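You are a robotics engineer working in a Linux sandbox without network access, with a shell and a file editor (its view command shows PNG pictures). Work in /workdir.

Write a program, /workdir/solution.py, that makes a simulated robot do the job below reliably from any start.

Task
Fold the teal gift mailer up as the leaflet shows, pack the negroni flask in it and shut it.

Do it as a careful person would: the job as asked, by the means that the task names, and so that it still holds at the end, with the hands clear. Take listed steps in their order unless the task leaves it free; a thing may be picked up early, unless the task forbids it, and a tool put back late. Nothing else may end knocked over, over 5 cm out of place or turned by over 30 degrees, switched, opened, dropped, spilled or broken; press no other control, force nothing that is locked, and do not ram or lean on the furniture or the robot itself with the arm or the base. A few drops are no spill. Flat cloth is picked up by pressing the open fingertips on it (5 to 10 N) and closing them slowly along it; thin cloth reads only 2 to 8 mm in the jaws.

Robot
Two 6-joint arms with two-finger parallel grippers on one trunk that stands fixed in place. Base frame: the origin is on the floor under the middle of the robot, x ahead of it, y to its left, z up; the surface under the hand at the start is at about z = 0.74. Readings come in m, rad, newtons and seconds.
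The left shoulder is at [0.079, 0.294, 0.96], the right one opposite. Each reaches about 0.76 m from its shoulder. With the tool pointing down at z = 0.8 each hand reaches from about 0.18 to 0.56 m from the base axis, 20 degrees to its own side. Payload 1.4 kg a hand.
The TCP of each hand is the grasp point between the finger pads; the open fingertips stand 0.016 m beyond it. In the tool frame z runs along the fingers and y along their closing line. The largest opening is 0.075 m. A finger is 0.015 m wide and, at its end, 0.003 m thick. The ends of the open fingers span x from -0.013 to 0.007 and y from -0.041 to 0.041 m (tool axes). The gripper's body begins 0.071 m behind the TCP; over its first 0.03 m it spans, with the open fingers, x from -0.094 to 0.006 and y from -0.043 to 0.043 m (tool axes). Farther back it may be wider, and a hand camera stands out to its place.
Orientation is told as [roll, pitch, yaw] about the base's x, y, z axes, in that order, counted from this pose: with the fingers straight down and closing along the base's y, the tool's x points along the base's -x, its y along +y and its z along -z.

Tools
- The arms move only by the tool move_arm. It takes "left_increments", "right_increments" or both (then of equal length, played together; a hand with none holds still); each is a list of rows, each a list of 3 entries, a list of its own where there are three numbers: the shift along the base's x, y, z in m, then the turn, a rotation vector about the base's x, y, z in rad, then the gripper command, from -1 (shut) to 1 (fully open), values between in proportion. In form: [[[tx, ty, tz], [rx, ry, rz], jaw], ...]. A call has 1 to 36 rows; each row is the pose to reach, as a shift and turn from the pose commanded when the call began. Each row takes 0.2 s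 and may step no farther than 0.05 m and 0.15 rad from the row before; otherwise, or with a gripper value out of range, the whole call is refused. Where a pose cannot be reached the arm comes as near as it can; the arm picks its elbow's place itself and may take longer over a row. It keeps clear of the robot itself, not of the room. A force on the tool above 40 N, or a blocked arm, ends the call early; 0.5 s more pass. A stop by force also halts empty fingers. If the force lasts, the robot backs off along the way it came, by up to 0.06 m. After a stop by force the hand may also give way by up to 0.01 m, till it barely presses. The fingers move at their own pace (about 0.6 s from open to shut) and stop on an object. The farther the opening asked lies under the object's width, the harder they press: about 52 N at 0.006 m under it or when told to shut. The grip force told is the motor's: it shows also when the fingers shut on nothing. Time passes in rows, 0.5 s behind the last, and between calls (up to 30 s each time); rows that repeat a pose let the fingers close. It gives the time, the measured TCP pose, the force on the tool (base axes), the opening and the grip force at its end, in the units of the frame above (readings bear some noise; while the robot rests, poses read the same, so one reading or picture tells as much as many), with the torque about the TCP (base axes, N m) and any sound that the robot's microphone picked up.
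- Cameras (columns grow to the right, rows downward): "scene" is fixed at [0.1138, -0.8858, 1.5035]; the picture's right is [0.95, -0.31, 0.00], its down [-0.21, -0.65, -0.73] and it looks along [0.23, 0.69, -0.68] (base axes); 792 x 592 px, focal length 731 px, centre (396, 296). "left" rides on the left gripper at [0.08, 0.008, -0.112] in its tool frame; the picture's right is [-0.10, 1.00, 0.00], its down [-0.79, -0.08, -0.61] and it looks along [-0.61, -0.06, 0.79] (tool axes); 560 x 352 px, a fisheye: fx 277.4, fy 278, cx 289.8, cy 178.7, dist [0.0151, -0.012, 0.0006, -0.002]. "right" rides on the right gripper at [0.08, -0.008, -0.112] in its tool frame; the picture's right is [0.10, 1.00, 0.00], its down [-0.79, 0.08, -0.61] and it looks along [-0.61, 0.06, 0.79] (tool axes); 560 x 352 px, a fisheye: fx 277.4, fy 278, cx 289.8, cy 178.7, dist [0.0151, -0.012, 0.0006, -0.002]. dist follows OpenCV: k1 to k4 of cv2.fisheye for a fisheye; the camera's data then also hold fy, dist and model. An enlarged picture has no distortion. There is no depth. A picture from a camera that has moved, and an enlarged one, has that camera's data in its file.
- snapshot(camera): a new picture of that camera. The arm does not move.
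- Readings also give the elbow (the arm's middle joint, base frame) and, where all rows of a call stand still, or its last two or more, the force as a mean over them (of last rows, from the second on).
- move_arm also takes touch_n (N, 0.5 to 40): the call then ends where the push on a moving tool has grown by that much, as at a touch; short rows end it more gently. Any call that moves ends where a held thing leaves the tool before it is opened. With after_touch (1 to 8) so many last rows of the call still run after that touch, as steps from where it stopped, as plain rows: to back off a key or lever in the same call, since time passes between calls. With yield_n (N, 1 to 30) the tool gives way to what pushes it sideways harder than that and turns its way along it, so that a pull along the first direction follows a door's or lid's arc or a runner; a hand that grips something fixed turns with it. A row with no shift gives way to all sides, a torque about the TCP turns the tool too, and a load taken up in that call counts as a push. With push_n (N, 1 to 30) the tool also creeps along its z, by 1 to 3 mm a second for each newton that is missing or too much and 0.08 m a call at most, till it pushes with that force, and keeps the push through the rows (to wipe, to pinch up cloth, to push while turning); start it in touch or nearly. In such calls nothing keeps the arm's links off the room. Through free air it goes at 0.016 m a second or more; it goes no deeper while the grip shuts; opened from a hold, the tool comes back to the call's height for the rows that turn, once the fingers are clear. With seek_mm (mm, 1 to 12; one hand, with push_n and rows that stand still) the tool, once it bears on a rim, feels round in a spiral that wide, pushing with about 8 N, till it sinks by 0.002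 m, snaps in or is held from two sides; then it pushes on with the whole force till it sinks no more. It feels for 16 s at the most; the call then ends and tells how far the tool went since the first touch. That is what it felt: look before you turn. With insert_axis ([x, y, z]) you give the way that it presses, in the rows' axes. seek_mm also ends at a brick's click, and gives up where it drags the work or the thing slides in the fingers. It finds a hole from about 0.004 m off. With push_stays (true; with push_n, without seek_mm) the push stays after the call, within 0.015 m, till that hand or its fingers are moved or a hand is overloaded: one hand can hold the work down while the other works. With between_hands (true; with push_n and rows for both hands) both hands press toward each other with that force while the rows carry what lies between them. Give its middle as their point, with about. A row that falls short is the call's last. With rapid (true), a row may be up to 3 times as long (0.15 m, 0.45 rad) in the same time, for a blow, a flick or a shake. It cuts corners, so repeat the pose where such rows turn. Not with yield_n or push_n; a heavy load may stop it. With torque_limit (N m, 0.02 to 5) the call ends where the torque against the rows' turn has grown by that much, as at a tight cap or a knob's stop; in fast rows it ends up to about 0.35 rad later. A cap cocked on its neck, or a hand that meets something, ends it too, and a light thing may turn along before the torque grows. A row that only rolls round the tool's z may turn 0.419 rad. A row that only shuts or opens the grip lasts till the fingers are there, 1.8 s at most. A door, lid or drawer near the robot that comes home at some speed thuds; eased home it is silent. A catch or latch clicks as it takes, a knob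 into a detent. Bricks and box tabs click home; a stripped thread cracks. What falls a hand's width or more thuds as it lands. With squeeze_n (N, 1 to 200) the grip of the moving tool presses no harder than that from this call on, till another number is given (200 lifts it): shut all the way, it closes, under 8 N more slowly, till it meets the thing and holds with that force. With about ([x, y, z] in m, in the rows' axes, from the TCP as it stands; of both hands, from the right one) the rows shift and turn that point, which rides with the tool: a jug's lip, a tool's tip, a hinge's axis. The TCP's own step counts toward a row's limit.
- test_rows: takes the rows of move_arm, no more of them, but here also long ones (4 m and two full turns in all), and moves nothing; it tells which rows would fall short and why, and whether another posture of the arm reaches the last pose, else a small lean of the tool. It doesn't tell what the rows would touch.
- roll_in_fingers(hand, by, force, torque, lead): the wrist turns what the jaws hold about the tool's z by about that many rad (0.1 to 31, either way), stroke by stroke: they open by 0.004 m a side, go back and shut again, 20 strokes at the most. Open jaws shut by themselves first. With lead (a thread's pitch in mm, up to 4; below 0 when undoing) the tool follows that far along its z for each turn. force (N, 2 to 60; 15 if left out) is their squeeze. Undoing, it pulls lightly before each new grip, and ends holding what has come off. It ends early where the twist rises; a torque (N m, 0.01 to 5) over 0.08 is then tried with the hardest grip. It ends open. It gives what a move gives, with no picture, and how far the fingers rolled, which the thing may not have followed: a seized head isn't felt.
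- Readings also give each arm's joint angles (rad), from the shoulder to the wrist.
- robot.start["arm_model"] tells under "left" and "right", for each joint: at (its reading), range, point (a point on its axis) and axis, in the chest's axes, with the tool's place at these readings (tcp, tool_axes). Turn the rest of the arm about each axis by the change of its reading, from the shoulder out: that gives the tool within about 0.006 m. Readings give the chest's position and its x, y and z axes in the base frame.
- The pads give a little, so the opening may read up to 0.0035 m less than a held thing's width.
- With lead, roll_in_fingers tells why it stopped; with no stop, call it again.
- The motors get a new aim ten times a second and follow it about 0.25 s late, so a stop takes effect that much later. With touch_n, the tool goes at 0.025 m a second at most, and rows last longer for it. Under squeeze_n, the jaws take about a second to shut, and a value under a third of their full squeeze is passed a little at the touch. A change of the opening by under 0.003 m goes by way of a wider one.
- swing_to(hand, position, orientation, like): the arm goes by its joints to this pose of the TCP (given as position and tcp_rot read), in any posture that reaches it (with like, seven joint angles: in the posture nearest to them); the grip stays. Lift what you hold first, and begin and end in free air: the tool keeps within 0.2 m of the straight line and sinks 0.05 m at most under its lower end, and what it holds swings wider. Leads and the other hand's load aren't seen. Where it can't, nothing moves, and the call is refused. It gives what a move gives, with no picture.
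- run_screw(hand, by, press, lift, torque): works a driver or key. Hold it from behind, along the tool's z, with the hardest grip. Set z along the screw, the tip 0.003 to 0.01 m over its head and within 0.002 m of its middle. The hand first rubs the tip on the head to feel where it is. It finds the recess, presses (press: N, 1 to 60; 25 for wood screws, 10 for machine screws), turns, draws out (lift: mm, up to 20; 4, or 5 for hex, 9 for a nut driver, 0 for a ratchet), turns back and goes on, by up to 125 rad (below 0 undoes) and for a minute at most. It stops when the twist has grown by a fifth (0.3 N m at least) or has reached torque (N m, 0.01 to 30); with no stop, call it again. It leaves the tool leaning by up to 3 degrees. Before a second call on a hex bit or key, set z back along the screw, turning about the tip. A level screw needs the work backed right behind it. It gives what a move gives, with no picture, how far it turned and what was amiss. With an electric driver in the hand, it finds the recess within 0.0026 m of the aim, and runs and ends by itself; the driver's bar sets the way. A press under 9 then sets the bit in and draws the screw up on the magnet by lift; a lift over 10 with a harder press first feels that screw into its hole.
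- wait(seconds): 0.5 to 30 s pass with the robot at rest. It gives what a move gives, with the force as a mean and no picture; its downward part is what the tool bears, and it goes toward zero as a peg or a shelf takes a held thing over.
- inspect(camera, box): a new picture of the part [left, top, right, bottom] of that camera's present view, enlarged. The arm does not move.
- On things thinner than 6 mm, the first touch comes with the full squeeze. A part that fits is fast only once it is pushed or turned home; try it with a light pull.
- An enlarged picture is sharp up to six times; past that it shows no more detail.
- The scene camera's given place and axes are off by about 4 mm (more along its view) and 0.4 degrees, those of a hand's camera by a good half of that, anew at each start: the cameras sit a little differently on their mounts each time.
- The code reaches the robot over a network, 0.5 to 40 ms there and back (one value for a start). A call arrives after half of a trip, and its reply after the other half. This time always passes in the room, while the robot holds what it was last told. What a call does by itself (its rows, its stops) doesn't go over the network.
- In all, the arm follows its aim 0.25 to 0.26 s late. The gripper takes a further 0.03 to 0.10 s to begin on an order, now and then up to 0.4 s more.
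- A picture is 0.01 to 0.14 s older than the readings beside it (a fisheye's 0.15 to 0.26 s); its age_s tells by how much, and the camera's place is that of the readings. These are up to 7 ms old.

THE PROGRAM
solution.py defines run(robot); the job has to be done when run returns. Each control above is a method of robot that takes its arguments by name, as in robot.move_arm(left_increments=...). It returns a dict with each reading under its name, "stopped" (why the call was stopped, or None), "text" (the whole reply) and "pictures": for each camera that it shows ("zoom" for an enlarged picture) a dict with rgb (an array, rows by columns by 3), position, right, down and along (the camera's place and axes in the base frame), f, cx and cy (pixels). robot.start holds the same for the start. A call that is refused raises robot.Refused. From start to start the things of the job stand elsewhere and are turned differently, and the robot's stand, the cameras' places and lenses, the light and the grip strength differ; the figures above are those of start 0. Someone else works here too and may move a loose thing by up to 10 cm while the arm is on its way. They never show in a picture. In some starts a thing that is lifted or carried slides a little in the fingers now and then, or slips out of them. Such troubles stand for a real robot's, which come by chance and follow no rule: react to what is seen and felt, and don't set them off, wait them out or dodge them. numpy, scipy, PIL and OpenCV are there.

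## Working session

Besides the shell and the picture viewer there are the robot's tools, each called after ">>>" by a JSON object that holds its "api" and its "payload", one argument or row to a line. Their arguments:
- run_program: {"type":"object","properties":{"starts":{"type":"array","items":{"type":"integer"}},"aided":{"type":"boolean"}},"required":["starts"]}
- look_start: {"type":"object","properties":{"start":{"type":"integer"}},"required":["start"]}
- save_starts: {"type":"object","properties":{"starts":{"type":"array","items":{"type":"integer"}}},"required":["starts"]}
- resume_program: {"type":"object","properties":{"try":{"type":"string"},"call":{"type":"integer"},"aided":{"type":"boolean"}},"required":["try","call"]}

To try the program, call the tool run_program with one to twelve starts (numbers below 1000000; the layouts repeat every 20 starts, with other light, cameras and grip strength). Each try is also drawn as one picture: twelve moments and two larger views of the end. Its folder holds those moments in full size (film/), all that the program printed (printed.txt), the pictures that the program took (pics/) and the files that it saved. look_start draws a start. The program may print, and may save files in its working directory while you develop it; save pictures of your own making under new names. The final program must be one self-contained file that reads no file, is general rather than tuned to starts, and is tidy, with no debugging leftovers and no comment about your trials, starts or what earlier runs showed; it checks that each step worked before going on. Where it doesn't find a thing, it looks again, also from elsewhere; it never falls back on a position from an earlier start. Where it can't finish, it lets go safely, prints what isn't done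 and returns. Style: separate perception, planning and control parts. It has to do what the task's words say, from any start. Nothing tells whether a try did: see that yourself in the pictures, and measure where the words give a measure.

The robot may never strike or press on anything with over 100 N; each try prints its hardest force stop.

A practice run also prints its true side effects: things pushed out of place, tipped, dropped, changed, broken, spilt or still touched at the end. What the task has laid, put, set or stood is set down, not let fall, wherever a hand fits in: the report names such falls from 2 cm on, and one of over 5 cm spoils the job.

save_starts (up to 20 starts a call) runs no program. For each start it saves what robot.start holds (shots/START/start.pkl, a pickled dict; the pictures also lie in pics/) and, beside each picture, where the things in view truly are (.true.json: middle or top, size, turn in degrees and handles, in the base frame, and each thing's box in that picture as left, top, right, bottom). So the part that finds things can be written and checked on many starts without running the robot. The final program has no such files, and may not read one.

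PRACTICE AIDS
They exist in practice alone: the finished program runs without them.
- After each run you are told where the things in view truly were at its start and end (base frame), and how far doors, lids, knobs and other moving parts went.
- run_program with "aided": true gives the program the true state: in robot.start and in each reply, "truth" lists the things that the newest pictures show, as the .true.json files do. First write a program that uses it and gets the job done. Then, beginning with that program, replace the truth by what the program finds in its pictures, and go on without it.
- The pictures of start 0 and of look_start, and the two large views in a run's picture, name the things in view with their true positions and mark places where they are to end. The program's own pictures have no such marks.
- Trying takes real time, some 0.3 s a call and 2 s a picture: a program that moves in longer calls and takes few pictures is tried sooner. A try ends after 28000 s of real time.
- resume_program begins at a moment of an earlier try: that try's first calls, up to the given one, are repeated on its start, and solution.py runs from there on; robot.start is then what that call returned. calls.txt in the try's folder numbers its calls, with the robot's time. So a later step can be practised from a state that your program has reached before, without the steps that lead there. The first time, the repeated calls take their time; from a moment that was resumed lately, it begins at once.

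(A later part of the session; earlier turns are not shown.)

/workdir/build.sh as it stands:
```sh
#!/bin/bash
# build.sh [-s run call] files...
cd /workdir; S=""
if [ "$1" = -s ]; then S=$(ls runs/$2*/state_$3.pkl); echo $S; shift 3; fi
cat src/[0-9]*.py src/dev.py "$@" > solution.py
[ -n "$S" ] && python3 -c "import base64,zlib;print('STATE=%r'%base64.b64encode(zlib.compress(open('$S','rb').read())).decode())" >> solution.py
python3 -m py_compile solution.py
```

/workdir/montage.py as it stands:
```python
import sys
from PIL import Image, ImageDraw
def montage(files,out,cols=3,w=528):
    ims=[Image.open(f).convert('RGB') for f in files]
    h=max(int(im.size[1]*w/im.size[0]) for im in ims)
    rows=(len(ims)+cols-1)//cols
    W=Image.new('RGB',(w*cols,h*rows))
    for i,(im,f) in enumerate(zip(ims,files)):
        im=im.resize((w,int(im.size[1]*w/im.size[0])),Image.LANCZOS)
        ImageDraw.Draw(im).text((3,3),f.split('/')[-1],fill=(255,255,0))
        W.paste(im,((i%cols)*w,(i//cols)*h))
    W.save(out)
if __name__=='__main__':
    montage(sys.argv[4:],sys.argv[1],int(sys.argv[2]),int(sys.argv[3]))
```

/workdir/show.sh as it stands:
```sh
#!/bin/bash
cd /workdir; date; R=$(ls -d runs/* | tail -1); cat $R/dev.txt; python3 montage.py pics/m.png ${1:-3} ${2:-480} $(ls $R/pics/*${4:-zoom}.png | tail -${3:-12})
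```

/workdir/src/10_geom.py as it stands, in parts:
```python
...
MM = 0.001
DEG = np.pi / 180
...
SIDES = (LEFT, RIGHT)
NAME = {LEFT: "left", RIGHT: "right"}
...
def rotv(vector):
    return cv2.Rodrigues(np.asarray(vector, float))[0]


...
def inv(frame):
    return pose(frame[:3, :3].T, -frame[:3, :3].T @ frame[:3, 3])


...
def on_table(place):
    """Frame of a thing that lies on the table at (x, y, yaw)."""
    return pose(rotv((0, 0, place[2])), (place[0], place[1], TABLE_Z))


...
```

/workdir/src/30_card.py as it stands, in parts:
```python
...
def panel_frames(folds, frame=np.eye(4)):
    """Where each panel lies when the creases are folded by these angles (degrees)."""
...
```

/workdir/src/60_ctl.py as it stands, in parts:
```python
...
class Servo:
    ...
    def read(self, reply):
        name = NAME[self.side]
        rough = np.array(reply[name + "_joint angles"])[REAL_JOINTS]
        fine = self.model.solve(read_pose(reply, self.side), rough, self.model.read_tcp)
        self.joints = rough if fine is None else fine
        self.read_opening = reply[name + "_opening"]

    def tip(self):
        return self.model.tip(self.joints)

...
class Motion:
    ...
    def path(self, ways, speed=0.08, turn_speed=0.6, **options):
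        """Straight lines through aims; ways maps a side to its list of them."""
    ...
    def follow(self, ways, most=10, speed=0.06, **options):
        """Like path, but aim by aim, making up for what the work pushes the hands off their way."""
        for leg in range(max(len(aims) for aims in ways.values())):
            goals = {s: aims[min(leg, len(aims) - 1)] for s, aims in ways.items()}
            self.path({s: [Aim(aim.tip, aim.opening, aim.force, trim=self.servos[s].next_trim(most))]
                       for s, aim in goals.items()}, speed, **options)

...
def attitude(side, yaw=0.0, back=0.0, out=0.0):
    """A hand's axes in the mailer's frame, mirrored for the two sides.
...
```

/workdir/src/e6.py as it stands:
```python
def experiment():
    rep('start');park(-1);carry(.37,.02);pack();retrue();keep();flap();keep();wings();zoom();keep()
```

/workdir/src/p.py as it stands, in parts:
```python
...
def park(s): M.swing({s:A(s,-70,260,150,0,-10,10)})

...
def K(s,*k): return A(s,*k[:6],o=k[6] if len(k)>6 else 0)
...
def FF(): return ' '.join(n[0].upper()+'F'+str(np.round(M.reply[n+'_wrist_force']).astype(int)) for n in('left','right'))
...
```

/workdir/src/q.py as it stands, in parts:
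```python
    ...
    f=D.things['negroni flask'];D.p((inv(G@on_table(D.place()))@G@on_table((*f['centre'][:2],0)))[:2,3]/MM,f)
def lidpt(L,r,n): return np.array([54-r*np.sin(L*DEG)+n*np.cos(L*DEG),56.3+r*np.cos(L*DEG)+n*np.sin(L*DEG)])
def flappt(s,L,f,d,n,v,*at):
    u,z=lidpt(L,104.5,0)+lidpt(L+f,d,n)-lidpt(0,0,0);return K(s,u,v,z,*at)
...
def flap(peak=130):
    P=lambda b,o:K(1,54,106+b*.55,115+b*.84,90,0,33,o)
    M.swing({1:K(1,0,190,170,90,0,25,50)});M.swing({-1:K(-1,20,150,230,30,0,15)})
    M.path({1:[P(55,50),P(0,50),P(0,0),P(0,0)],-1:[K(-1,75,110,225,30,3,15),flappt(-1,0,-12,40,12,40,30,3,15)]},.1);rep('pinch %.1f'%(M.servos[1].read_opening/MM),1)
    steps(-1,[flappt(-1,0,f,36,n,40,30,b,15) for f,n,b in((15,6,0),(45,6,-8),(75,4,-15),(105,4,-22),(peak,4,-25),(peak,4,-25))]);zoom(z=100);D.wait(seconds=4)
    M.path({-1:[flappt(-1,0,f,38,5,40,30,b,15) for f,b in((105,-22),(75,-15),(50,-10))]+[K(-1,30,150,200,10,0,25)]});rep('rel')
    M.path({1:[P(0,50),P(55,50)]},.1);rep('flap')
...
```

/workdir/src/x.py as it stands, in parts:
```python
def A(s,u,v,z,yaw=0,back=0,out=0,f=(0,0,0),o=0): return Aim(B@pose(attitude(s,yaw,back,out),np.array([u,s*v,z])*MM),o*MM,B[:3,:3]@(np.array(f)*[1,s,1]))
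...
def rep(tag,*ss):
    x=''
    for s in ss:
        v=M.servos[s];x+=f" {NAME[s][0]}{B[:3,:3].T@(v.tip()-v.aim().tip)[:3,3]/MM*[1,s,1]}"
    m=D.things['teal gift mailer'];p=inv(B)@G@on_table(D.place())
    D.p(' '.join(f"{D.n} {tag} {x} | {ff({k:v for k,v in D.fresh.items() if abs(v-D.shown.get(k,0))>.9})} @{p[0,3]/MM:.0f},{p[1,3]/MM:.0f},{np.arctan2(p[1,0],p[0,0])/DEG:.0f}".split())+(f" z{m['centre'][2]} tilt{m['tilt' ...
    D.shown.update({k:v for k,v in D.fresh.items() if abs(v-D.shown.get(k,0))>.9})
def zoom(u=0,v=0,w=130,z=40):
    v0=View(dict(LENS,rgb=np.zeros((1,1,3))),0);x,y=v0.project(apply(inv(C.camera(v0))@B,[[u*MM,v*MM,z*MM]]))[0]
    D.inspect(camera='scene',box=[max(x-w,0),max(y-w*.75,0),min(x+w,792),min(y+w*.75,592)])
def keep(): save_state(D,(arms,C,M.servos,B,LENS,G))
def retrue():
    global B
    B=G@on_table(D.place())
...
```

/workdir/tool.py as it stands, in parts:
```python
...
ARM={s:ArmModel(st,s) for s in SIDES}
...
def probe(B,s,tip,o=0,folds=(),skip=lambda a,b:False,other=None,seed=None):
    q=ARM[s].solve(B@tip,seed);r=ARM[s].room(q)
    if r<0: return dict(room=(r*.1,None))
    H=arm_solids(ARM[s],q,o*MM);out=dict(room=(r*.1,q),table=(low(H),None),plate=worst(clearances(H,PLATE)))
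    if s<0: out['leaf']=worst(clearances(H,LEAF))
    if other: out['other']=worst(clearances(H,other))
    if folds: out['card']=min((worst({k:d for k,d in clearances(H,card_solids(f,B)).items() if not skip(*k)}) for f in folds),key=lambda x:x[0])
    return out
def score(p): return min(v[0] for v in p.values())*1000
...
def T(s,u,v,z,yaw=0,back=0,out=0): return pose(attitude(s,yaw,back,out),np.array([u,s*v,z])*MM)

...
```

```bash
cd /workdir; python3 - <<'E'
s=open('src/q.py').read()
s=s.replace("K(-1,20,150,230,30,0,15)","K(-1,30,170,200,0,-5,40)").replace("K(-1,75,110,225,30,3,15),flappt(-1,0,-12,40,12,40,30,3,15)","K(-1,78,120,205,0,0,42),flappt(-1,0,-12,40,14,40,0,0,42)")
s=s.replace("flappt(-1,0,f,36,n,40,30,b,15) for f,n,b in((15,6,0),(45,6,-8),(75,4,-15),(105,4,-22),(peak,4,-25),(peak,4,-25))","flappt(-1,0,f,36,n,40,0,b,40) for f,n,b in((15,7,0),(45,7,-8),(75,4,-15),(105,4,-22),(peak,5,-25),(peak,5,-25))")
s=s.replace("flappt(-1,0,f,38,5,40,30,b,15)","flappt(-1,0,f,38,5,40,0,b,40)").replace("K(-1,30,150,200,10,0,25)","K(-1,30,150,200,0,-5,35)")
open('src/q.py','w').write(s)
E
sed -i 's/carry(.37,.02)/carry(.34,.02)/' src/e6.py
./build.sh -s 060 295 src/x.py src/p.py src/q.py src/e6.py; timeout 250 python3 dry.py
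```

```text
runs/060_start0/state_295.pkl
[ 63.6 237. ] {'name': 'negroni flask', 'centre': [0.451, 0.343, 0.753], 'size': [0.057, 0.125, 0.027], 'yaw': 96.0, 'tilt': 0, 'foot_top_z': [0.74, 0.767]}
316 M.path({1:[P(55,50),P(0,50),P(0,0),P(0,0)],-1:[K(- [((rail, (leaf, 14)), 12)]
326 M.path(both([(0,0,120,60,25,0,8,30),(0,0,74,32,20, [((rail, (leaf, 0)), 3), (((wrist, 0), (leaf, 0)), 7), ((motor, (leaf, 14)), 8)]
327 self.path({s: [Aim(aim.tip, aim.opening, aim.force [((motor, (leaf, 14)), 13)]
dry done
```

```bash
cd /workdir; sed -i 's/carry(.34,.02)/carry(.34,.05)/' src/e6.py
./build.sh -s 060 295 src/x.py src/p.py src/q.py src/e6.py; timeout 250 python3 dry.py
```

```text
runs/060_start0/state_295.pkl
[ 63.6 237. ] {'name': 'negroni flask', 'centre': [0.451, 0.343, 0.753], 'size': [0.057, 0.125, 0.027], 'yaw': 96.0, 'tilt': 0, 'foot_top_z': [0.74, 0.767]}
dry done
```

>>> {"api": "resume_program", "payload": {
  "try": "060_start0",
  "call": 295,
  "aided": true
}}

```text
start 0: the program ran to its end; ended at 543 s after 45 calls; force stops 0; side effects: none; picture: runs/061_start0/film.png
truly, at the start (base frame, m): teal gift mailer middle [0.29, -0.026, 0.741], turned -94.0 degrees; negroni flask middle [0.45, 0.341, 0.753], turned 97.0 degrees; teal gift mailer inside top [0.294, -0.026, 0.743], turned -94.0 degrees; teal gift mailer left inner wall middle [0.303, 0.156, 0.741], turned to 0.0 degrees (shut 90.0, open 0.0); teal gift mailer left wall top middle [0.301, 0.126, 0.741], turned to 0.0 degrees (shut 90.0, open 0.0); teal gift mailer left outer wall middle [0.299, 0.095, 0.741], turned to -0.0 degrees (shut 90.0, open 0.0); teal gift mailer left back ear middle [0.378, 0.082, 0.741], turned to 0.0 degrees (shut 90.0, open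 0.0); teal gift mailer right outer wall middle [0.282, -0.146, 0.741], turned to -0.0 degrees (shut 90.0, open 0.0); teal gift mailer right front ear middle [0.203, -0.133, 0.741], turned to -0.0 degrees (shut 90.0, open 0.0); teal gift mailer front wall middle [0.209, -0.02, 0.741], turned to 0.0 degrees (shut 90.0, open 0.0); teal gift mailer left front ear middle [0.218, 0.093, 0.741], turned to -0.0 degrees (shut 90.0, open 0.0); teal gift mailer right wall top middle [0.28, -0.177, 0.741], turned to 0.0 degrees (shut 90.0, open 0.0); teal gift mailer left lid wing middle [0.459, 0.065, 0.741], turned to 0.0 degrees (shut 90.0, open 0.0); teal gift mailer right back ear middle [0.363, -0.144, 0.741], turned to 0.0 degrees (shut 90.0, open 0.0); teal gift mailer back wall middle [0.372, -0.031, 0.741], turned to -0.0 degrees (shut 90.0, open 0.0); teal gift mailer right inner wall middle [0.278, -0.207, 0.741], turned to 0.0 degrees (shut 90.0, open 0.0)
truly, at the end (base frame, m): teal gift mailer middle [0.27, 0.075, 0.741], turned -60.0 degrees; negroni flask middle [0.265, 0.072, 0.756], turned 27.0 degrees; teal gift mailer inside top [0.274, 0.077, 0.743], turned -60.0 degrees; teal gift mailer left lid wing middle [0.27, 0.193, 0.85], turned to 1.3 degrees (shut 90.0, open 0.0); teal gift mailer lid middle [0.322, 0.105, 0.849], turned to 1.4 degrees (shut 90.0, open 0.0); teal gift mailer right wall top middle [0.315, -0.003, 0.797], turned to 82.9 degrees (shut 90.0, open 0.0); teal gift mailer right front ear middle [0.289, -0.018, 0.768], turned to 89.5 degrees (shut 90.0, open 0.0); teal gift mailer right outer wall middle [0.317, -0.006, 0.769], turned to 89.5 degrees (shut 90.0, open 0.0); teal gift mailer right inner wall middle [0.313, 0.0, 0.77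], turned to 96.3 degrees (shut 90.0, open 0.0); teal gift mailer back wall middle [0.319, 0.103, 0.769], turned to 86.3 degrees (shut 90.0, open 0.0); teal gift mailer left back ear middle [0.253, 0.169, 0.769], turned to 89.4 degrees (shut 90.0, open 0.0); teal gift mailer right lid wing middle [0.373, 0.017, 0.85], turned to -1.0 degrees (shut 90.0, open 0.0); teal gift mailer right back ear middle [0.343, 0.013, 0.769], turned to 89.4 degrees (shut 90.0, open 0.0); teal gift mailer tuck flap middle [0.324, 0.106, 0.925], turned to 1.5 degrees (shut 90.0, open 0.0); teal gift mailer left wall top middle [0.225, 0.153, 0.797], turned to 88.3 degrees (shut 90.0, open 0.0); teal gift mailer left inner wall middle [0.227, 0.15, 0.77], turned to 91.0 degrees (shut 90.0, open 0.0)
truly, parts that move: teal gift mailer left inner wall turns from 90 (shut) to 0 (open) degrees: 0 at the start, 0 to 109.5 on the way, 91 at the end; teal gift mailer left wall top turns from 90 (shut) to 0 (open) degrees: 0 at the start, 0 to 98.2 on the way, 88.3 at the end; teal gift mailer left outer wall turns from 90 (shut) to 0 (open) degrees: -0 at the start, -0 to 90.5 on the way, 89.5 at the end; teal gift mailer left back ear turns from 90 (shut) to 0 (open) degrees: 0 at the start, 0 to 90 on the way, 89.4 at the end; teal gift mailer right outer wall turns from 90 (shut) to 0 (open) degrees: -0 at the start, -0 to 90.5 on the way, 89.5 at the end; teal gift mailer right front ear turns from 90 (shut) to 0 (open) degrees: -0 at the start, -0 to 90 on the way, 89.5 at the end; teal gift mailer front wall turns from 90 (shut) to 0 (open) degrees: 0 at the start, 0 to 91.4 on the way, 88.9 at the end; teal gift mailer left front ear turns from 90 (shut) to 0 (open) degrees: -0 at the start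, -0 to 90 on the way, 89.4 at the end
```

```bash
cd /workdir; ./show.sh 3 480 9 '[tm]'
```

```text
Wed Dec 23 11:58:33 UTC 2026
296 start | Rtop=83 Ltop=88 Rfear=90 Rinner=96 Router=90 Rwing=1.0 Linner=91 front=91 Lfear=90 Rbear=89 Louter=90 Lwing=1.1 @2,1,0
299 grip l[1.5 1.4 1. ] | Lbear=89 back=87 @1,0,-1 z0.747 tilt0
300 carry | @-1,-2,-1
303 down LF[0 0 2] RF[ 2 2 -1] l[-1.5 -0.7 -0.2] | Lwing=-1.0 @2,5,-5
304 grip 56.6 LF[-5 0 1] RF[1 1 0] l[ 0.5 0.5 -0.6] | @2,5,-5
305 lift 56.6 LF[ 0 1 -5] RF[1 1 0] l[ 2.8 1.2 -2.2] | @2,5,-5
307 over l[ 0.7 -2.4 -1.7] | @2,5,-5
309 [ 0 0 29] t[0 1 1] LF[-1 0 0] RF[1 0 0] l[-0.3 0.2 -1.1] | @2,5,-5
310 [-1 2 20] t[0 0 2] LF[-2 2 16] RF[1 0 0] l[-0.6 2.2 6.1] | lid=-1.7 @2,5,-5
311 [-4 3 17] t[ 0 0 -2] LF[ 0 -1 30] RF[0 1 0] l[-4.1 3.5 9.7] | @2,5,-5
313 packed | front=89 back=86 Rwing=-1.3 @-2,3,-1
[-1. -0.] {'name': 'negroni flask', 'centre': [0.342, 0.05, 0.756], 'size': [0.057, 0.125, 0.027], 'yaw': 2.0, 'tilt': 0, 'foot_top_z': [0.743, 0.77]}
== checkpoint 313
316 pinch 2.2 l[ 2. 1.9 -1.9] | Lwing=-2.0 lid=4.6 flap=-1.1 @2,32,2
317 [ 58 41 197] t[ 0 0 -1] LF[-3 0 1] RF[6 1 0] r[ 6.5 0.9 -0.6] | Lwing=0.1 flap=3.5 @-2,32,-1
318 [ 45 41 196] t[-2 0 0] LF[-4 3 2] RF[ 6 -3 4] r[12. 0.8 4.5] | Lwing=2.8 @-8,35,-4
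319 [ 42 36 189] t[-4 1 -2] LF[-4 3 3] RF[ 9 -10 11] r[21.5 -3.5 15.1] | @-9,37,-5
320 [ 42 32 180] t[-9 0 -4] LF[-4 5 3] RF[ 7 -16 19] r[24.2 -7.9 24.6] | @-9,39,-5
321 [ 34 36 150] t[-9 -2 -4] LF[-4 5 2] RF[ 4 -9 14] r[10.9 -3.7 8.5] | Lwing=8.9 flap=1.1 @-17,44,-9
322 [ 34 36 151] t[-9 -2 -4] LF[-4 5 6] RF[ 6 -7 9] r[10.7 -4. 9. ] | @-17,44,-9
325 rel | Lwing=2.6 lid=2.5 @-10,33,-2
326 flap | Lwing=1.3 lid=1.2 @-10,33,-2
== checkpoint 326
327 behind | @-10,33,-2
328 (3, 15) LF[4 1 0] RF[ 4 1 -1] l[ 1. -0.4 0.3] r[-1.2 0.5 -0.1] | @-14,32,1
329 (8, 45) LF[4 0 0] RF[4 1 0] l[-2. 0. -0.7] r[-1.7 0.8 -0.3] | @-30,32,10
330 (10, 75) LF[4 1 0] RF[ 4 0 -1] l[-0.6 1.6 -0.2] r[-0.3 1. 0.1] | lid=2.4 @-37,28,13
331 (10, 105) LF[3 2 1] RF[3 2 0] l[-4. 0.2 0.7] r[-2.9 -0.6 1. ] | @-44,23,16
332 (25, 105) LF[2 0 3] RF[2 1 0] l[ 2. -6.3 10.1] r[ 2.2 -0.4 0.9] | lid=8.7 @-44,23,15
333 (40, 105) LF[ 3 0 -1] RF[ 4 1 -2] l[-1.2 3.9 -4.6] r[0.8 0.3 0.9] | lid=2.9 @-65,24,27
334 (56, 105) LF[ 3 1 -2] RF[ 0 -1 2] l[-0.2 2.2 -1.1] r[-0.5 1.1 -1.5] | @-74,22,32
338 let go | lid=1.4 @-74,22,32
339 later | @-74,22,32
== checkpoint 340
```

View /workdir/pics/m.png

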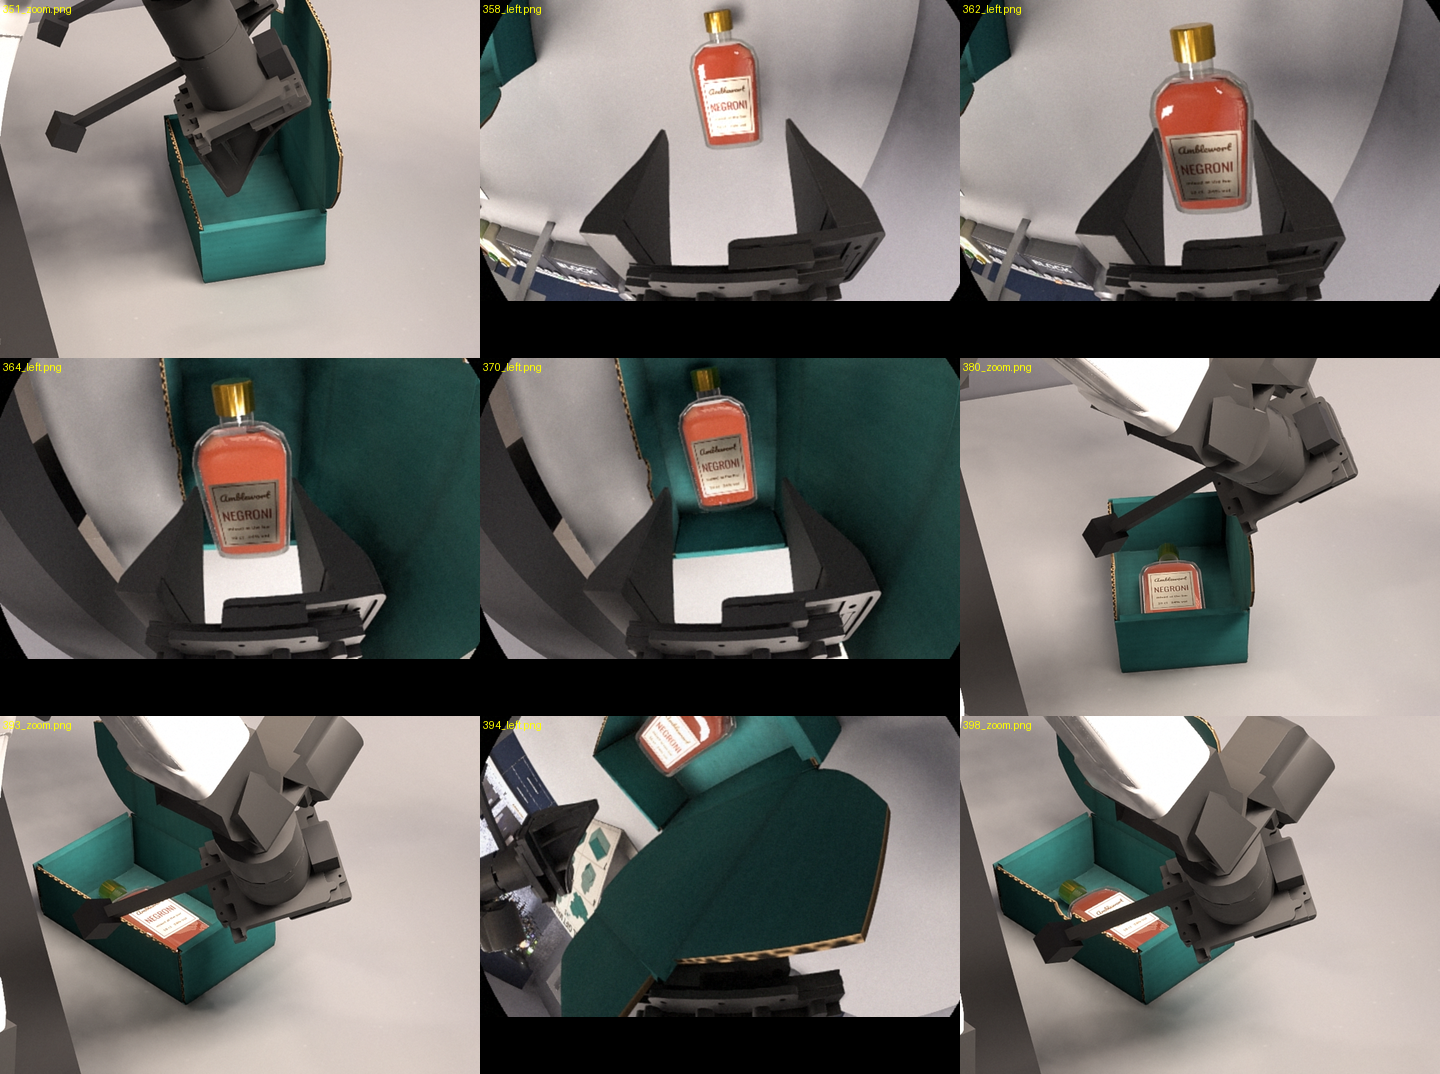

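```bash
cd /workdir; cat > s5.py <<'E'
from tool import *
def flapgrip(s,L,f,lam,v=20,d=34,bk=86):
    F=panel_frames({'back':bk,'lid':L,'flap':f})['flap'];F0=panel_frames({'back':90})['flap']
    return F@inv(F0)@T(s,54,v,160.8+d,90,0,lam)
for s in (1,-1):
 for x,y in ((.34,.05),(.38,.05),(.42,.05),(.38,-.1)):
  for yaw in (-20,0,20):
   B=on_table((x,y,yaw*DEG));o=[]
   for lam in (0,20,35,50,65):
    q=None;rs=[]
    for f in range(0,141,10):
        p=probe(B,s,flapgrip(s,0,f,lam),seed=q);q=p['room'][1]
        if score(p)<10: break
        rs.append(f)
    o.append(f"{lam}:{rs[-1] if rs else '-'}"+'/'+(min(p,key=lambda k:p[k][0])[:2] if q is None or min(p,key=lambda k:p[k][0])!='room' else 'J%d'%(np.argmin(np.minimum(q-ARM[s].low,ARM[s].high-q))+1)))
   print(s,x,y,yaw,*o)
E
python3 s5.py
```

```text
1 0.34 0.05 -20 0:-/ro 20:-/J4 35:80/ro 50:80/ro 65:80/ro
1 0.34 0.05 0 0:-/ro 20:80/ro 35:80/ro 50:70/ro 65:70/ro
1 0.34 0.05 20 0:-/J4 20:80/pl 35:80/ro 50:70/ro 65:60/J3
1 0.38 0.05 -20 0:-/ro 20:-/ro 35:-/ro 50:-/J4 65:-/ro
1 0.38 0.05 0 0:-/ro 20:80/ro 35:80/ro 50:70/J4 65:70/J4
1 0.38 0.05 20 0:-/ro 20:80/pl 35:80/ro 50:70/J4 65:70/ro
1 0.42 0.05 -20 0:-/ro 20:-/ro 35:-/ro 50:-/ro 65:-/ro
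1 0.42 0.05 0 0:-/ro 20:-/ro 35:80/ro 50:80/ro 65:80/ro
1 0.42 0.05 20 0:-/ro 20:90/ro 35:80/ro 50:80/ro 65:70/ro
1 0.38 -0.1 -20 0:-/ro 20:-/ro 35:-/ro 50:-/ro 65:90/ro
1 0.38 -0.1 0 0:-/ro 20:-/ro 35:90/ro 50:80/J4 65:80/J4
1 0.38 -0.1 20 0:-/ro 20:-/ro 35:80/pl 50:80/pl 65:80/ro
-1 0.34 0.05 -20 0:-/ro 20:80/pl 35:80/pl 50:80/ro 65:70/J4
-1 0.34 0.05 0 0:-/ro 20:80/pl 35:80/ro 50:80/ro 65:70/J4
-1 0.34 0.05 20 0:-/ro 20:-/ro 35:80/ro 50:80/ro 65:80/ro
-1 0.38 0.05 -20 0:-/ro 20:90/ro 35:80/pl 50:80/ro 65:70/J4
-1 0.38 0.05 0 0:-/ro 20:-/ro 35:80/J4 50:80/ro 65:80/ro
-1 0.38 0.05 20 0:-/ro 20:-/ro 35:-/ro 50:-/ro 65:80/J4
-1 0.42 0.05 -20 0:-/ro 20:-/ro 35:90/ro 50:80/J4 65:80/ro
-1 0.42 0.05 0 0:-/ro 20:-/ro 35:-/ro 50:80/J4 65:80/J4
-1 0.42 0.05 20 0:-/ro 20:-/ro 35:-/ro 50:-/ro 65:-/ro
-1 0.38 -0.1 -20 0:-/ro 20:80/ro 35:80/ro 50:70/ro 65:70/ro
-1 0.38 -0.1 0 0:-/ro 20:80/ro 35:-/le 50:-/le 65:-/le
-1 0.38 -0.1 20 0:-/ro 20:-/ro 35:-/ro 50:-/ro 65:-/ro
```

```bash
cd /workdir; python3 - <<'E'
s=open('src/q.py').read()
s=s[:s.index('def lidpt')]+'''UPR=panel_frames({'back':90})
def on(panel,folds,a):
    """aim given with the lid upright, carried along by the panel"""
    a.tip=B@panel_frames({'back':87,**folds})[panel]@inv(UPR[panel])@inv(B)@a.tip;return a
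def at(a,s,*att): a.tip[:3,:3]=B[:3,:3]@attitude(s,*att);return a
def prewings(peak=102):
    P=lambda s,w,b,o,f=0:on(('wing',s),{('wing',s):w},A(s,54,109+b*.59,116+b*.81,90,0,36,o=o,f=(0,0,-f)))
    both=lambda *ks:{s:[P(s,*k) for k in ks] for s in SIDES}
    M.path({s:[K(s,-10,190,170,90,-5,30,60),K(s,58,175,160,90,0,36,60)] for s in SIDES},.15,1)
    M.path(both((0,30,60),(0,0,60),(0,0,0),(0,0,0,2)),.1);rep('pinch %s'%[M.servos[s].read_opening for s in SIDES],1,-1)
    for w in (30,60,85,peak): M.path(both((w-12,0,0,2),(w,0,0,2)));rep(f'{w} {FF()}',1,-1)
    zoom(z=100);D.wait(seconds=5);rep('held')
    M.path(both((80,0,0),(58,0,0),(58,0,30),(58,60,30)));rep('rel')
def preflap(s=1,peak=125):
    def P(f,pitch,b,o,F=0,L=-3,n=0):
        a=on('flap',{'lid':L,'flap':f},A(s,54+n,15+b*.5,196+b*.87,90,0,30,o=o,f=(F*.2,0,-F)))
        a.tip[:3,:3]=B[:3,:3]@rotv((0,-(pitch+L-3)*DEG,0))@attitude(s,90,0,30);return a
    park(-s);M.path({s:[K(s,0,130,230,90,-10,30,60),P(0,5,40,60)]},.15,1)
    M.path({s:[P(0,3,0,60),P(0,3,0,0),P(0,3,0,0,10)]},.1);rep('pinch %.1f'%(M.servos[s].read_opening/MM),s)
    for k in ((20,23,0,0,12),(45,48,0,0,12),(70,73,0,0,10),(85,70,0,12,8,-3,-4),(105,70,0,16,8,-3,-5),(peak,70,0,20,8,-3,-4)):
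        M.path({s:[P(*k)]});rep(f'{k[0]} {FF()}',s)
    zoom(z=100);D.snapshot(camera=NAME[s]);D.wait(seconds=5);rep('held')
    M.path({s:[P(100,70,0,24,0,0,-8),P(70,70,0,34,0,0),P(70,65,45,34,0,0)]});rep('rel')
def wings():
    P=lambda s,L,w,r,d,n,F,*att:at(on(('wing',s),{'lid':L,('wing',s):w},A(s,54+n,82+d,56.3+r,f=(0,-F,0))),s,*att)
    both=lambda *ks:{s:[P(s,*k) for k in ks] for s in SIDES}
    M.path({s:[K(s,-30,170,170,60,-15,35)] for s in SIDES},.15,1)
    M.path(both((0,50,72,36,25,0,90,0,55)),.1);rep('beside')
    for k in [(0,65,72,35,3,1,90,0,55),(0,85,72,35,3,4,90,0,55),(0,100,72,35,3,6,90,0,55),(20,100,72,35,3,6,90,-5,55),(38,100,72,35,3,6,90,-10,55),(56,100,72,35,3,6,90,-15,55)]:
        M.follow(both(k),4);rep(f'{k[:2]} {FF()}',1,-1)
    zoom();D.snapshot(camera='left');D.wait(seconds=4)
    M.path(both((56,90,72,35,25,0,90,-15,55)));rep('let go');D.wait(seconds=3);rep('later')
'''
open('src/q.py','w').write(s)
E
cat > src/e6.py <<'E'
def experiment():
    rep('start');prewings();retrue();keep();preflap();retrue();keep();wings();zoom();keep()
E
./build.sh -s 061 313 src/x.py src/p.py src/q.py src/e6.py; timeout 250 python3 dry.py
```

```text
runs/061_start0/state_313.pkl
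320 for w in (30,60,85,peak): M.path(both((w-12,0,0,2) [(((wrist, 0), (wrist, 0)), 7)]
dry done
```

>>> {"api": "resume_program", "payload": {
  "try": "061_start0",
  "call": 313,
  "aided": true
}}

```text
start 0: the program ran to its end; ended at 515 s after 8 calls; force stops 0; side effects: gift right dust is still touched; gift left dust is still touched; gift flap is still touched; picture: runs/062_start0/film.png
truly, at the start (base frame, m): teal gift mailer middle [0.29, -0.026, 0.741], turned -94.0 degrees; negroni flask middle [0.45, 0.341, 0.753], turned 97.0 degrees; teal gift mailer inside top [0.294, -0.026, 0.743], turned -94.0 degrees; teal gift mailer left inner wall middle [0.303, 0.156, 0.741], turned to 0.0 degrees (shut 90.0, open 0.0); teal gift mailer left wall top middle [0.301, 0.126, 0.741], turned to 0.0 degrees (shut 90.0, open 0.0); teal gift mailer left outer wall middle [0.299, 0.095, 0.741], turned to -0.0 degrees (shut 90.0, open 0.0); teal gift mailer left back ear middle [0.378, 0.082, 0.741], turned to 0.0 degrees (shut 90.0, open 0.0); teal gift mailer right outer wall middle [0.282, -0.146, 0.741], turned to -0.0 degrees (shut 90.0, open 0.0); teal gift mailer right front ear middle [0.203, -0.133, 0.741], turned to -0.0 degrees (shut 90.0, open 0.0); teal gift mailer front wall middle [0.209, -0.02, 0.741], turned to 0.0 degrees (shut 90.0, open 0.0); teal gift mailer left front ear middle [0.218, 0.093, 0.741], turned to -0.0 degrees (shut 90.0, open 0.0); teal gift mailer right wall top middle [0.28, -0.177, 0.741], turned to 0.0 degrees (shut 90.0, open 0.0); teal gift mailer left lid wing middle [0.459, 0.065, 0.741], turned to 0.0 degrees (shut 90.0, open 0.0); teal gift mailer right back ear middle [0.363, -0.144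, 0.741], turned to 0.0 degrees (shut 90.0, open 0.0); teal gift mailer back wall middle [0.372, -0.031, 0.741], turned to -0.0 degrees (shut 90.0, open 0.0); teal gift mailer right inner wall middle [0.278, -0.207, 0.741], turned to 0.0 degrees (shut 90.0, open 0.0)
truly, at the end (base frame, m): teal gift mailer middle [0.343, 0.05, 0.741], turned -91.0 degrees; negroni flask middle [0.344, 0.048, 0.756], turned 0.0 degrees; teal gift mailer inside top [0.347, 0.05, 0.743], turned -91.0 degrees; teal gift mailer right lid wing middle [0.384, -0.03, 0.851], turned to 98.8 degrees (shut 90.0, open 0.0); teal gift mailer left lid wing middle [0.387, 0.129, 0.851], turned to 95.8 degrees (shut 90.0, open 0.0); teal gift mailer right wall top middle [0.341, -0.04, 0.797], turned to 82.9 degrees (shut 90.0, open 0.0); teal gift mailer left wall top middle [0.344, 0.14, 0.797], turned to 88.3 degrees (shut 90.0, open 0.0); teal gift mailer lid middle [0.405, 0.049, 0.849], turned to 1.3 degrees (shut 90.0, open 0.0); teal gift mailer right back ear middle [0.374, -0.041, 0.77], turned to 89.4 degrees (shut 90.0, open 0.0); teal gift mailer tuck flap middle [0.41, 0.049, 0.925], turned to -0.7 degrees (shut 90.0, open 0.0); teal gift mailer right inner wall middle [0.341, -0.036, 0.77], turned to 96.3 degrees (shut 90.0, open 0.0); teal gift mailer left back ear middle [0.377, 0.139, 0.77], turned to 89.4 degrees (shut 90.0, open 0.0); teal gift mailer right outer wall middle [0.341, -0.044, 0.769], turned to 89.5 degrees (shut 90.0, open 0.0); teal gift mailer left inner wall middle [0.344, 0.136, 0.77], turned to 91.0 degrees (shut 90.0, open 0.0); teal gift mailer left outer wall middle [0.344, 0.144, 0.769], turned to 89.5 degrees (shut 90.0, open 0.0); teal gift mailer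 right front ear middle [0.311, -0.04, 0.767], turned to 89.5 degrees (shut 90.0, open 0.0)
truly, parts that move: teal gift mailer left inner wall turns from 90 (shut) to 0 (open) degrees: 0 at the start, 0 to 91 on the way, 91 at the end; teal gift mailer left wall top turns from 90 (shut) to 0 (open) degrees: 0 at the start, 0 to 88.3 on the way, 88.3 at the end; teal gift mailer left outer wall turns from 90 (shut) to 0 (open) degrees: -0 at the start, -0 to 89.5 on the way, 89.5 at the end; teal gift mailer left back ear turns from 90 (shut) to 0 (open) degrees: 0 at the start, 0 to 89.4 on the way, 89.4 at the end; teal gift mailer right outer wall turns from 90 (shut) to 0 (open) degrees: -0 at the start, -0 to 89.5 on the way, 89.5 at the end; teal gift mailer right front ear turns from 90 (shut) to 0 (open) degrees: -0 at the start, -0 to 89.5 on the way, 89.5 at the end; teal gift mailer front wall turns from 90 (shut) to 0 (open) degrees: 0 at the start, 0 to 90.9 on the way, 90.6 at the end; teal gift mailer left front ear turns from 90 (shut) to 0 (open) degrees: -0 at the start, -0 to -0 on the way, -0 at the end
```

```bash
cd /workdir; ./show.sh 3 480 6 '[tm]'
```

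```text
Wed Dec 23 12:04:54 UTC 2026
314 start | lid=-1.5 front=91 back=85 Rtop=83 Ltop=88 Rinner=96 Linner=91 Router=90 Rwing=-1.3 Rbear=89 Rfear=90 Louter=90 @-1,1,1
316 pinch [0.0022, 0.0022] l[ 0.3 -0.3 -1.2] r[-0.4 0.4 -2. ] | Rwing=0.9 Lbear=89 lid=1.9 @-0,2,-0
317 30 LF[2 0 1] RF[4 0 0] l[-4.1 0.6 -1. ] r[-5.3 0.7 -1.5] | Rwing=29 Lwing=28 @-6,2,-0
318 60 LF[2 1 3] RF[-4 -3 2] l[-3.3 1.9 -1.1] r[-4.9 0.6 -2. ] | Rwing=59 Lwing=59 @-5,2,-0
319 85 LF[-3 3 3] RF[-2 -3 2] l[-0.5 1.7 -1.1] r[-0.8 -0. -1.4] | Rwing=85 Lwing=84 @-1,-0,1
  !! 320 move_arm ['left hand out of reach, approached as far as the arm can: row 3 (row 3: the arm would meet the other arm; short by 0.002 m and 0.07 rad)', 'right hand out of reach, approached as far as the arm can: row 3 (row 3: the arm would meet the other arm; short by 0.002 m and 0.052 rad)', 'the right forearm leant on something, up to 17 N']
FAILED [('experiment', "rep('start');prewings();retrue();keep();preflap();"), ('prewings', 'for w in (30,60,85,peak): M.path(both((w-12,0,0,2)'), ('path', 'self.play(rows, **options)')] an arm was stopped on its way
```

View /workdir/pics/m.png

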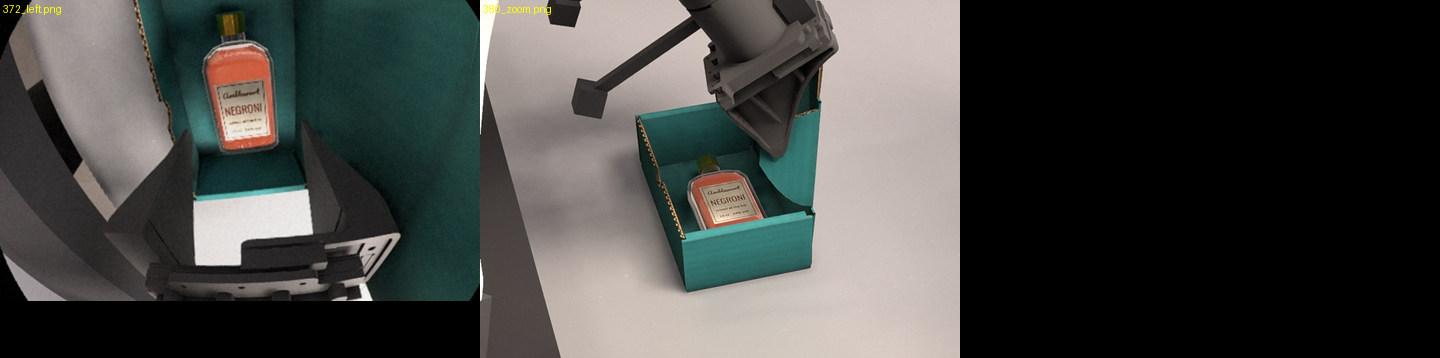

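```bash
cd /workdir; python3 - <<'E'
s=open('src/q.py').read()
a=s.index("    for w in (30,60,85,peak)");b=s.index("def preflap")
s=s[:a]+'''    two=lambda *ws:M.path({s:[P(s,w[s<0],0,0,2) for w in ws] for s in SIDES})
    two((25,20),(50,40),(80,55),(peak,60));rep(FF(),1,-1);D.wait(seconds=4)
    two((80,70),(62,85),(60,peak));rep(FF(),1,-1);D.wait(seconds=4);two((60,85),(60,62))
    M.path(both((61,0,30),(61,60,30)));rep('rel')
'''+s[b:]
s=s.replace("peak=102","peak=110")
open('src/q.py','w').write(s)
E
./build.sh -s 061 313 src/x.py src/p.py src/q.py src/e6.py; timeout 250 python3 dry.py
```

```text
runs/061_start0/state_313.pkl
dry done
```

>>> {"api": "resume_program", "payload": {
  "try": "061_start0",
  "call": 313,
  "aided": true
}}

```text
start 0: the program ran to its end; ended at 572 s after 36 calls; force stops 0; side effects: none; picture: runs/063_start0/film.png
truly, at the start (base frame, m): teal gift mailer middle [0.29, -0.026, 0.741], turned -94.0 degrees; negroni flask middle [0.45, 0.341, 0.753], turned 97.0 degrees; teal gift mailer inside top [0.294, -0.026, 0.743], turned -94.0 degrees; teal gift mailer left inner wall middle [0.303, 0.156, 0.741], turned to 0.0 degrees (shut 90.0, open 0.0); teal gift mailer left wall top middle [0.301, 0.126, 0.741], turned to 0.0 degrees (shut 90.0, open 0.0); teal gift mailer left outer wall middle [0.299, 0.095, 0.741], turned to -0.0 degrees (shut 90.0, open 0.0); teal gift mailer left back ear middle [0.378, 0.082, 0.741], turned to 0.0 degrees (shut 90.0, open 0.0); teal gift mailer right outer wall middle [0.282, -0.146, 0.741], turned to -0.0 degrees (shut 90.0, open 0.0); teal gift mailer right front ear middle [0.203, -0.133, 0.741], turned to -0.0 degrees (shut 90.0, open 0.0); teal gift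 mailer front wall middle [0.209, -0.02, 0.741], turned to 0.0 degrees (shut 90.0, open 0.0); teal gift mailer left front ear middle [0.218, 0.093, 0.741], turned to -0.0 degrees (shut 90.0, open 0.0); teal gift mailer right wall top middle [0.28, -0.177, 0.741], turned to 0.0 degrees (shut 90.0, open 0.0); teal gift mailer left lid wing middle [0.459, 0.065, 0.741], turned to 0.0 degrees (shut 90.0, open 0.0); teal gift mailer right back ear middle [0.363, -0.144, 0.741], turned to 0.0 degrees (shut 90.0, open 0.0); teal gift mailer back wall middle [0.372, -0.031, 0.741], turned to -0.0 degrees (shut 90.0, open 0.0); teal gift mailer right inner wall middle [0.278, -0.207, 0.741], turned to 0.0 degrees (shut 90.0, open 0.0)
truly, at the end (base frame, m): teal gift mailer middle [0.338, 0.05, 0.741], turned -91.0 degrees; negroni flask middle [0.339, 0.047, 0.756], turned 0.0 degrees; teal gift mailer left wall top middle [0.339, 0.14, 0.797], turned to 88.3 degrees (shut 90.0, open 0.0); teal gift mailer right wall top middle [0.337, -0.04, 0.797], turned to 82.9 degrees (shut 90.0, open 0.0); teal gift mailer right outer wall middle [0.337, -0.044, 0.769], turned to 89.5 degrees (shut 90.0, open 0.0); teal gift mailer left outer wall middle [0.339, 0.143, 0.769], turned to 89.5 degrees (shut 90.0, open 0.0); teal gift mailer right inner wall middle [0.337, -0.036, 0.77], turned to 96.3 degrees (shut 90.0, open 0.0); teal gift mailer left inner wall middle [0.339, 0.136, 0.77], turned to 91.0 degrees (shut 90.0, open 0.0); teal gift mailer left lid wing middle [0.385, 0.141, 0.851], turned to 62.6 degrees (shut 90.0, open 0.0); teal gift mailer left back ear middle [0.372, 0.14, 0.77], turned to 89.4 degrees (shut 90.0, open 0.0); teal gift mailer right lid wing middle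 [0.383, -0.042, 0.851], turned to 62.1 degrees (shut 90.0, open 0.0); teal gift mailer right back ear middle [0.37, -0.041, 0.77], turned to 89.4 degrees (shut 90.0, open 0.0); teal gift mailer front wall middle [0.284, 0.051, 0.769], turned to 90.5 degrees (shut 90.0, open 0.0); teal gift mailer lid middle [0.401, 0.049, 0.848], turned to 0.1 degrees (shut 90.0, open 0.0); teal gift mailer back wall middle [0.394, 0.049, 0.769], turned to 84.9 degrees (shut 90.0, open 0.0); teal gift mailer tuck flap middle [0.386, 0.049, 0.914], turned to 60.5 degrees (shut 90.0, open 0.0)
truly, parts that move: teal gift mailer left inner wall turns from 90 (shut) to 0 (open) degrees: 0 at the start, 0 to 91 on the way, 91 at the end; teal gift mailer left wall top turns from 90 (shut) to 0 (open) degrees: 0 at the start, 0 to 88.3 on the way, 88.3 at the end; teal gift mailer left outer wall turns from 90 (shut) to 0 (open) degrees: -0 at the start, -0 to 89.5 on the way, 89.5 at the end; teal gift mailer left back ear turns from 90 (shut) to 0 (open) degrees: 0 at the start, 0 to 89.4 on the way, 89.4 at the end; teal gift mailer right outer wall turns from 90 (shut) to 0 (open) degrees: -0 at the start, -0 to 89.5 on the way, 89.5 at the end; teal gift mailer right front ear turns from 90 (shut) to 0 (open) degrees: -0 at the start, -0 to 89.5 on the way, 89.5 at the end; teal gift mailer front wall turns from 90 (shut) to 0 (open) degrees: 0 at the start, 0 to 90.6 on the way, 90.5 at the end; teal gift mailer left front ear turns from 90 (shut) to 0 (open) degrees: -0 at the start, -0 to 89.5 on the way, 89.5 at the end
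```

```bash
cd /workdir; ./show.sh 3 480 6 '[tm]'
```

```text
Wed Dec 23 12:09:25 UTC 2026
314 start | lid=-1.5 front=91 back=85 Rtop=83 Ltop=88 Rinner=96 Linner=91 Router=90 Rwing=-1.3 Rbear=89 Rfear=90 Louter=90 @-1,1,1
316 pinch [0.0022, 0.0022] l[ 0.3 -0.7 -1.7] r[ 0.9 0.1 -1.5] | Rwing=1.4 Lbear=89 lid=2.0 @1,1,-0
317 LF[-1 3 2] RF[-1 -2 0] l[ 0.2 0.6 -0.3] r[-1.5 2. -1.4] | Lwing=108 Rwing=61 flap=-6.4 @-1,-2,1
319 LF[-2 1 0] RF[-1 -3 1] l[ 1.2 1.5 -1.5] r[-0.1 -2.1 -0. ] | Lwing=60 Rwing=109 flap=-4.9 @-0,2,-0
322 rel | Rwing=62 flap=-1.4 @-2,-0,1
== checkpoint 322
325 pinch 2.2 l[ 2.3 -0.5 -3.1] | flap=4.5 lid=-2.5 @-0,0,-0
326 20 LF[ 0 1 11] RF[1 1 0] l[-2.1 1.6 -4.1] | flap=20 lid=2.8 @1,0,-0 z0.743 tilt2
327 45 LF[1 0 8] RF[2 1 0] l[-1.2 1.5 -6. ] | flap=47 lid=1.0 @-0,0,-0 z0.742 tilt1
328 70 LF[ 0 -1 6] RF[ 2 -1 0] l[-2.7 1.3 -7.8] | flap=71 @-0,0,-1
329 85 LF[-2 2 6] RF[0 1 0] l[ 0.7 1.2 -0.9] | flap=68 lid=3.0 @-0,0,-1
330 105 LF[-1 0 7] RF[1 0 0] l[3. 0.9 4.7] | flap=81 lid=-0.1 @-0,0,-1
331 125 LF[-2 2 7] RF[1 1 0] l[3.8 0.8 3.3] | flap=104 @-0,0,-1 z0.744 tilt2
334 held | flap=105 lid=-1.4 Lfear=90 @-0,0,-1 z0.743 tilt2
335 rel | flap=61 lid=1.5 @-0,0,-1
== checkpoint 335
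337 beside | @0,0,-0
338 (0, 65) LF[ 2 2 -1] RF[ 4 0 -1] l[-0.9 0.2 2.3] r[-1.3 -1.3 1.3] | Rwing=74 Lwing=71 @0,0,-0
339 (0, 85) LF[ 3 2 -1] RF[-1 -2 0] l[-0.5 -2. 1.9] r[-1. -2.2 0.9] | Rwing=93 Lwing=92 @0,0,-0
340 (0, 100) LF[2 2 0] RF[-3 -3 0] l[-1. -3.3 1.8] r[-0.1 -1.9 0.8] | Rwing=106 Lwing=111 @-2,-0,1
341 (20, 100) LF[ 4 1 -1] RF[ 3 0 -1] l[-3.2 -3.8 3.5] r[-2.1 -3.6 4.2] | Lwing=63 Rwing=62 lid=0.1 @-3,-0,1
342 (38, 100) LF[2 0 0] RF[ 1 -1 1] l[-3.3 -1.7 -0.1] r[-3.7 0. 0.2] | @-3,-0,1
343 (56, 100) LF[0 1 2] RF[ 1 -1 2] l[-3.4 -1.1 -1.2] r[-1.1 0.2 -1. ] | @-3,-0,1
347 let go | @-3,-0,1
348 later | @-3,-0,1
== checkpoint 349
```

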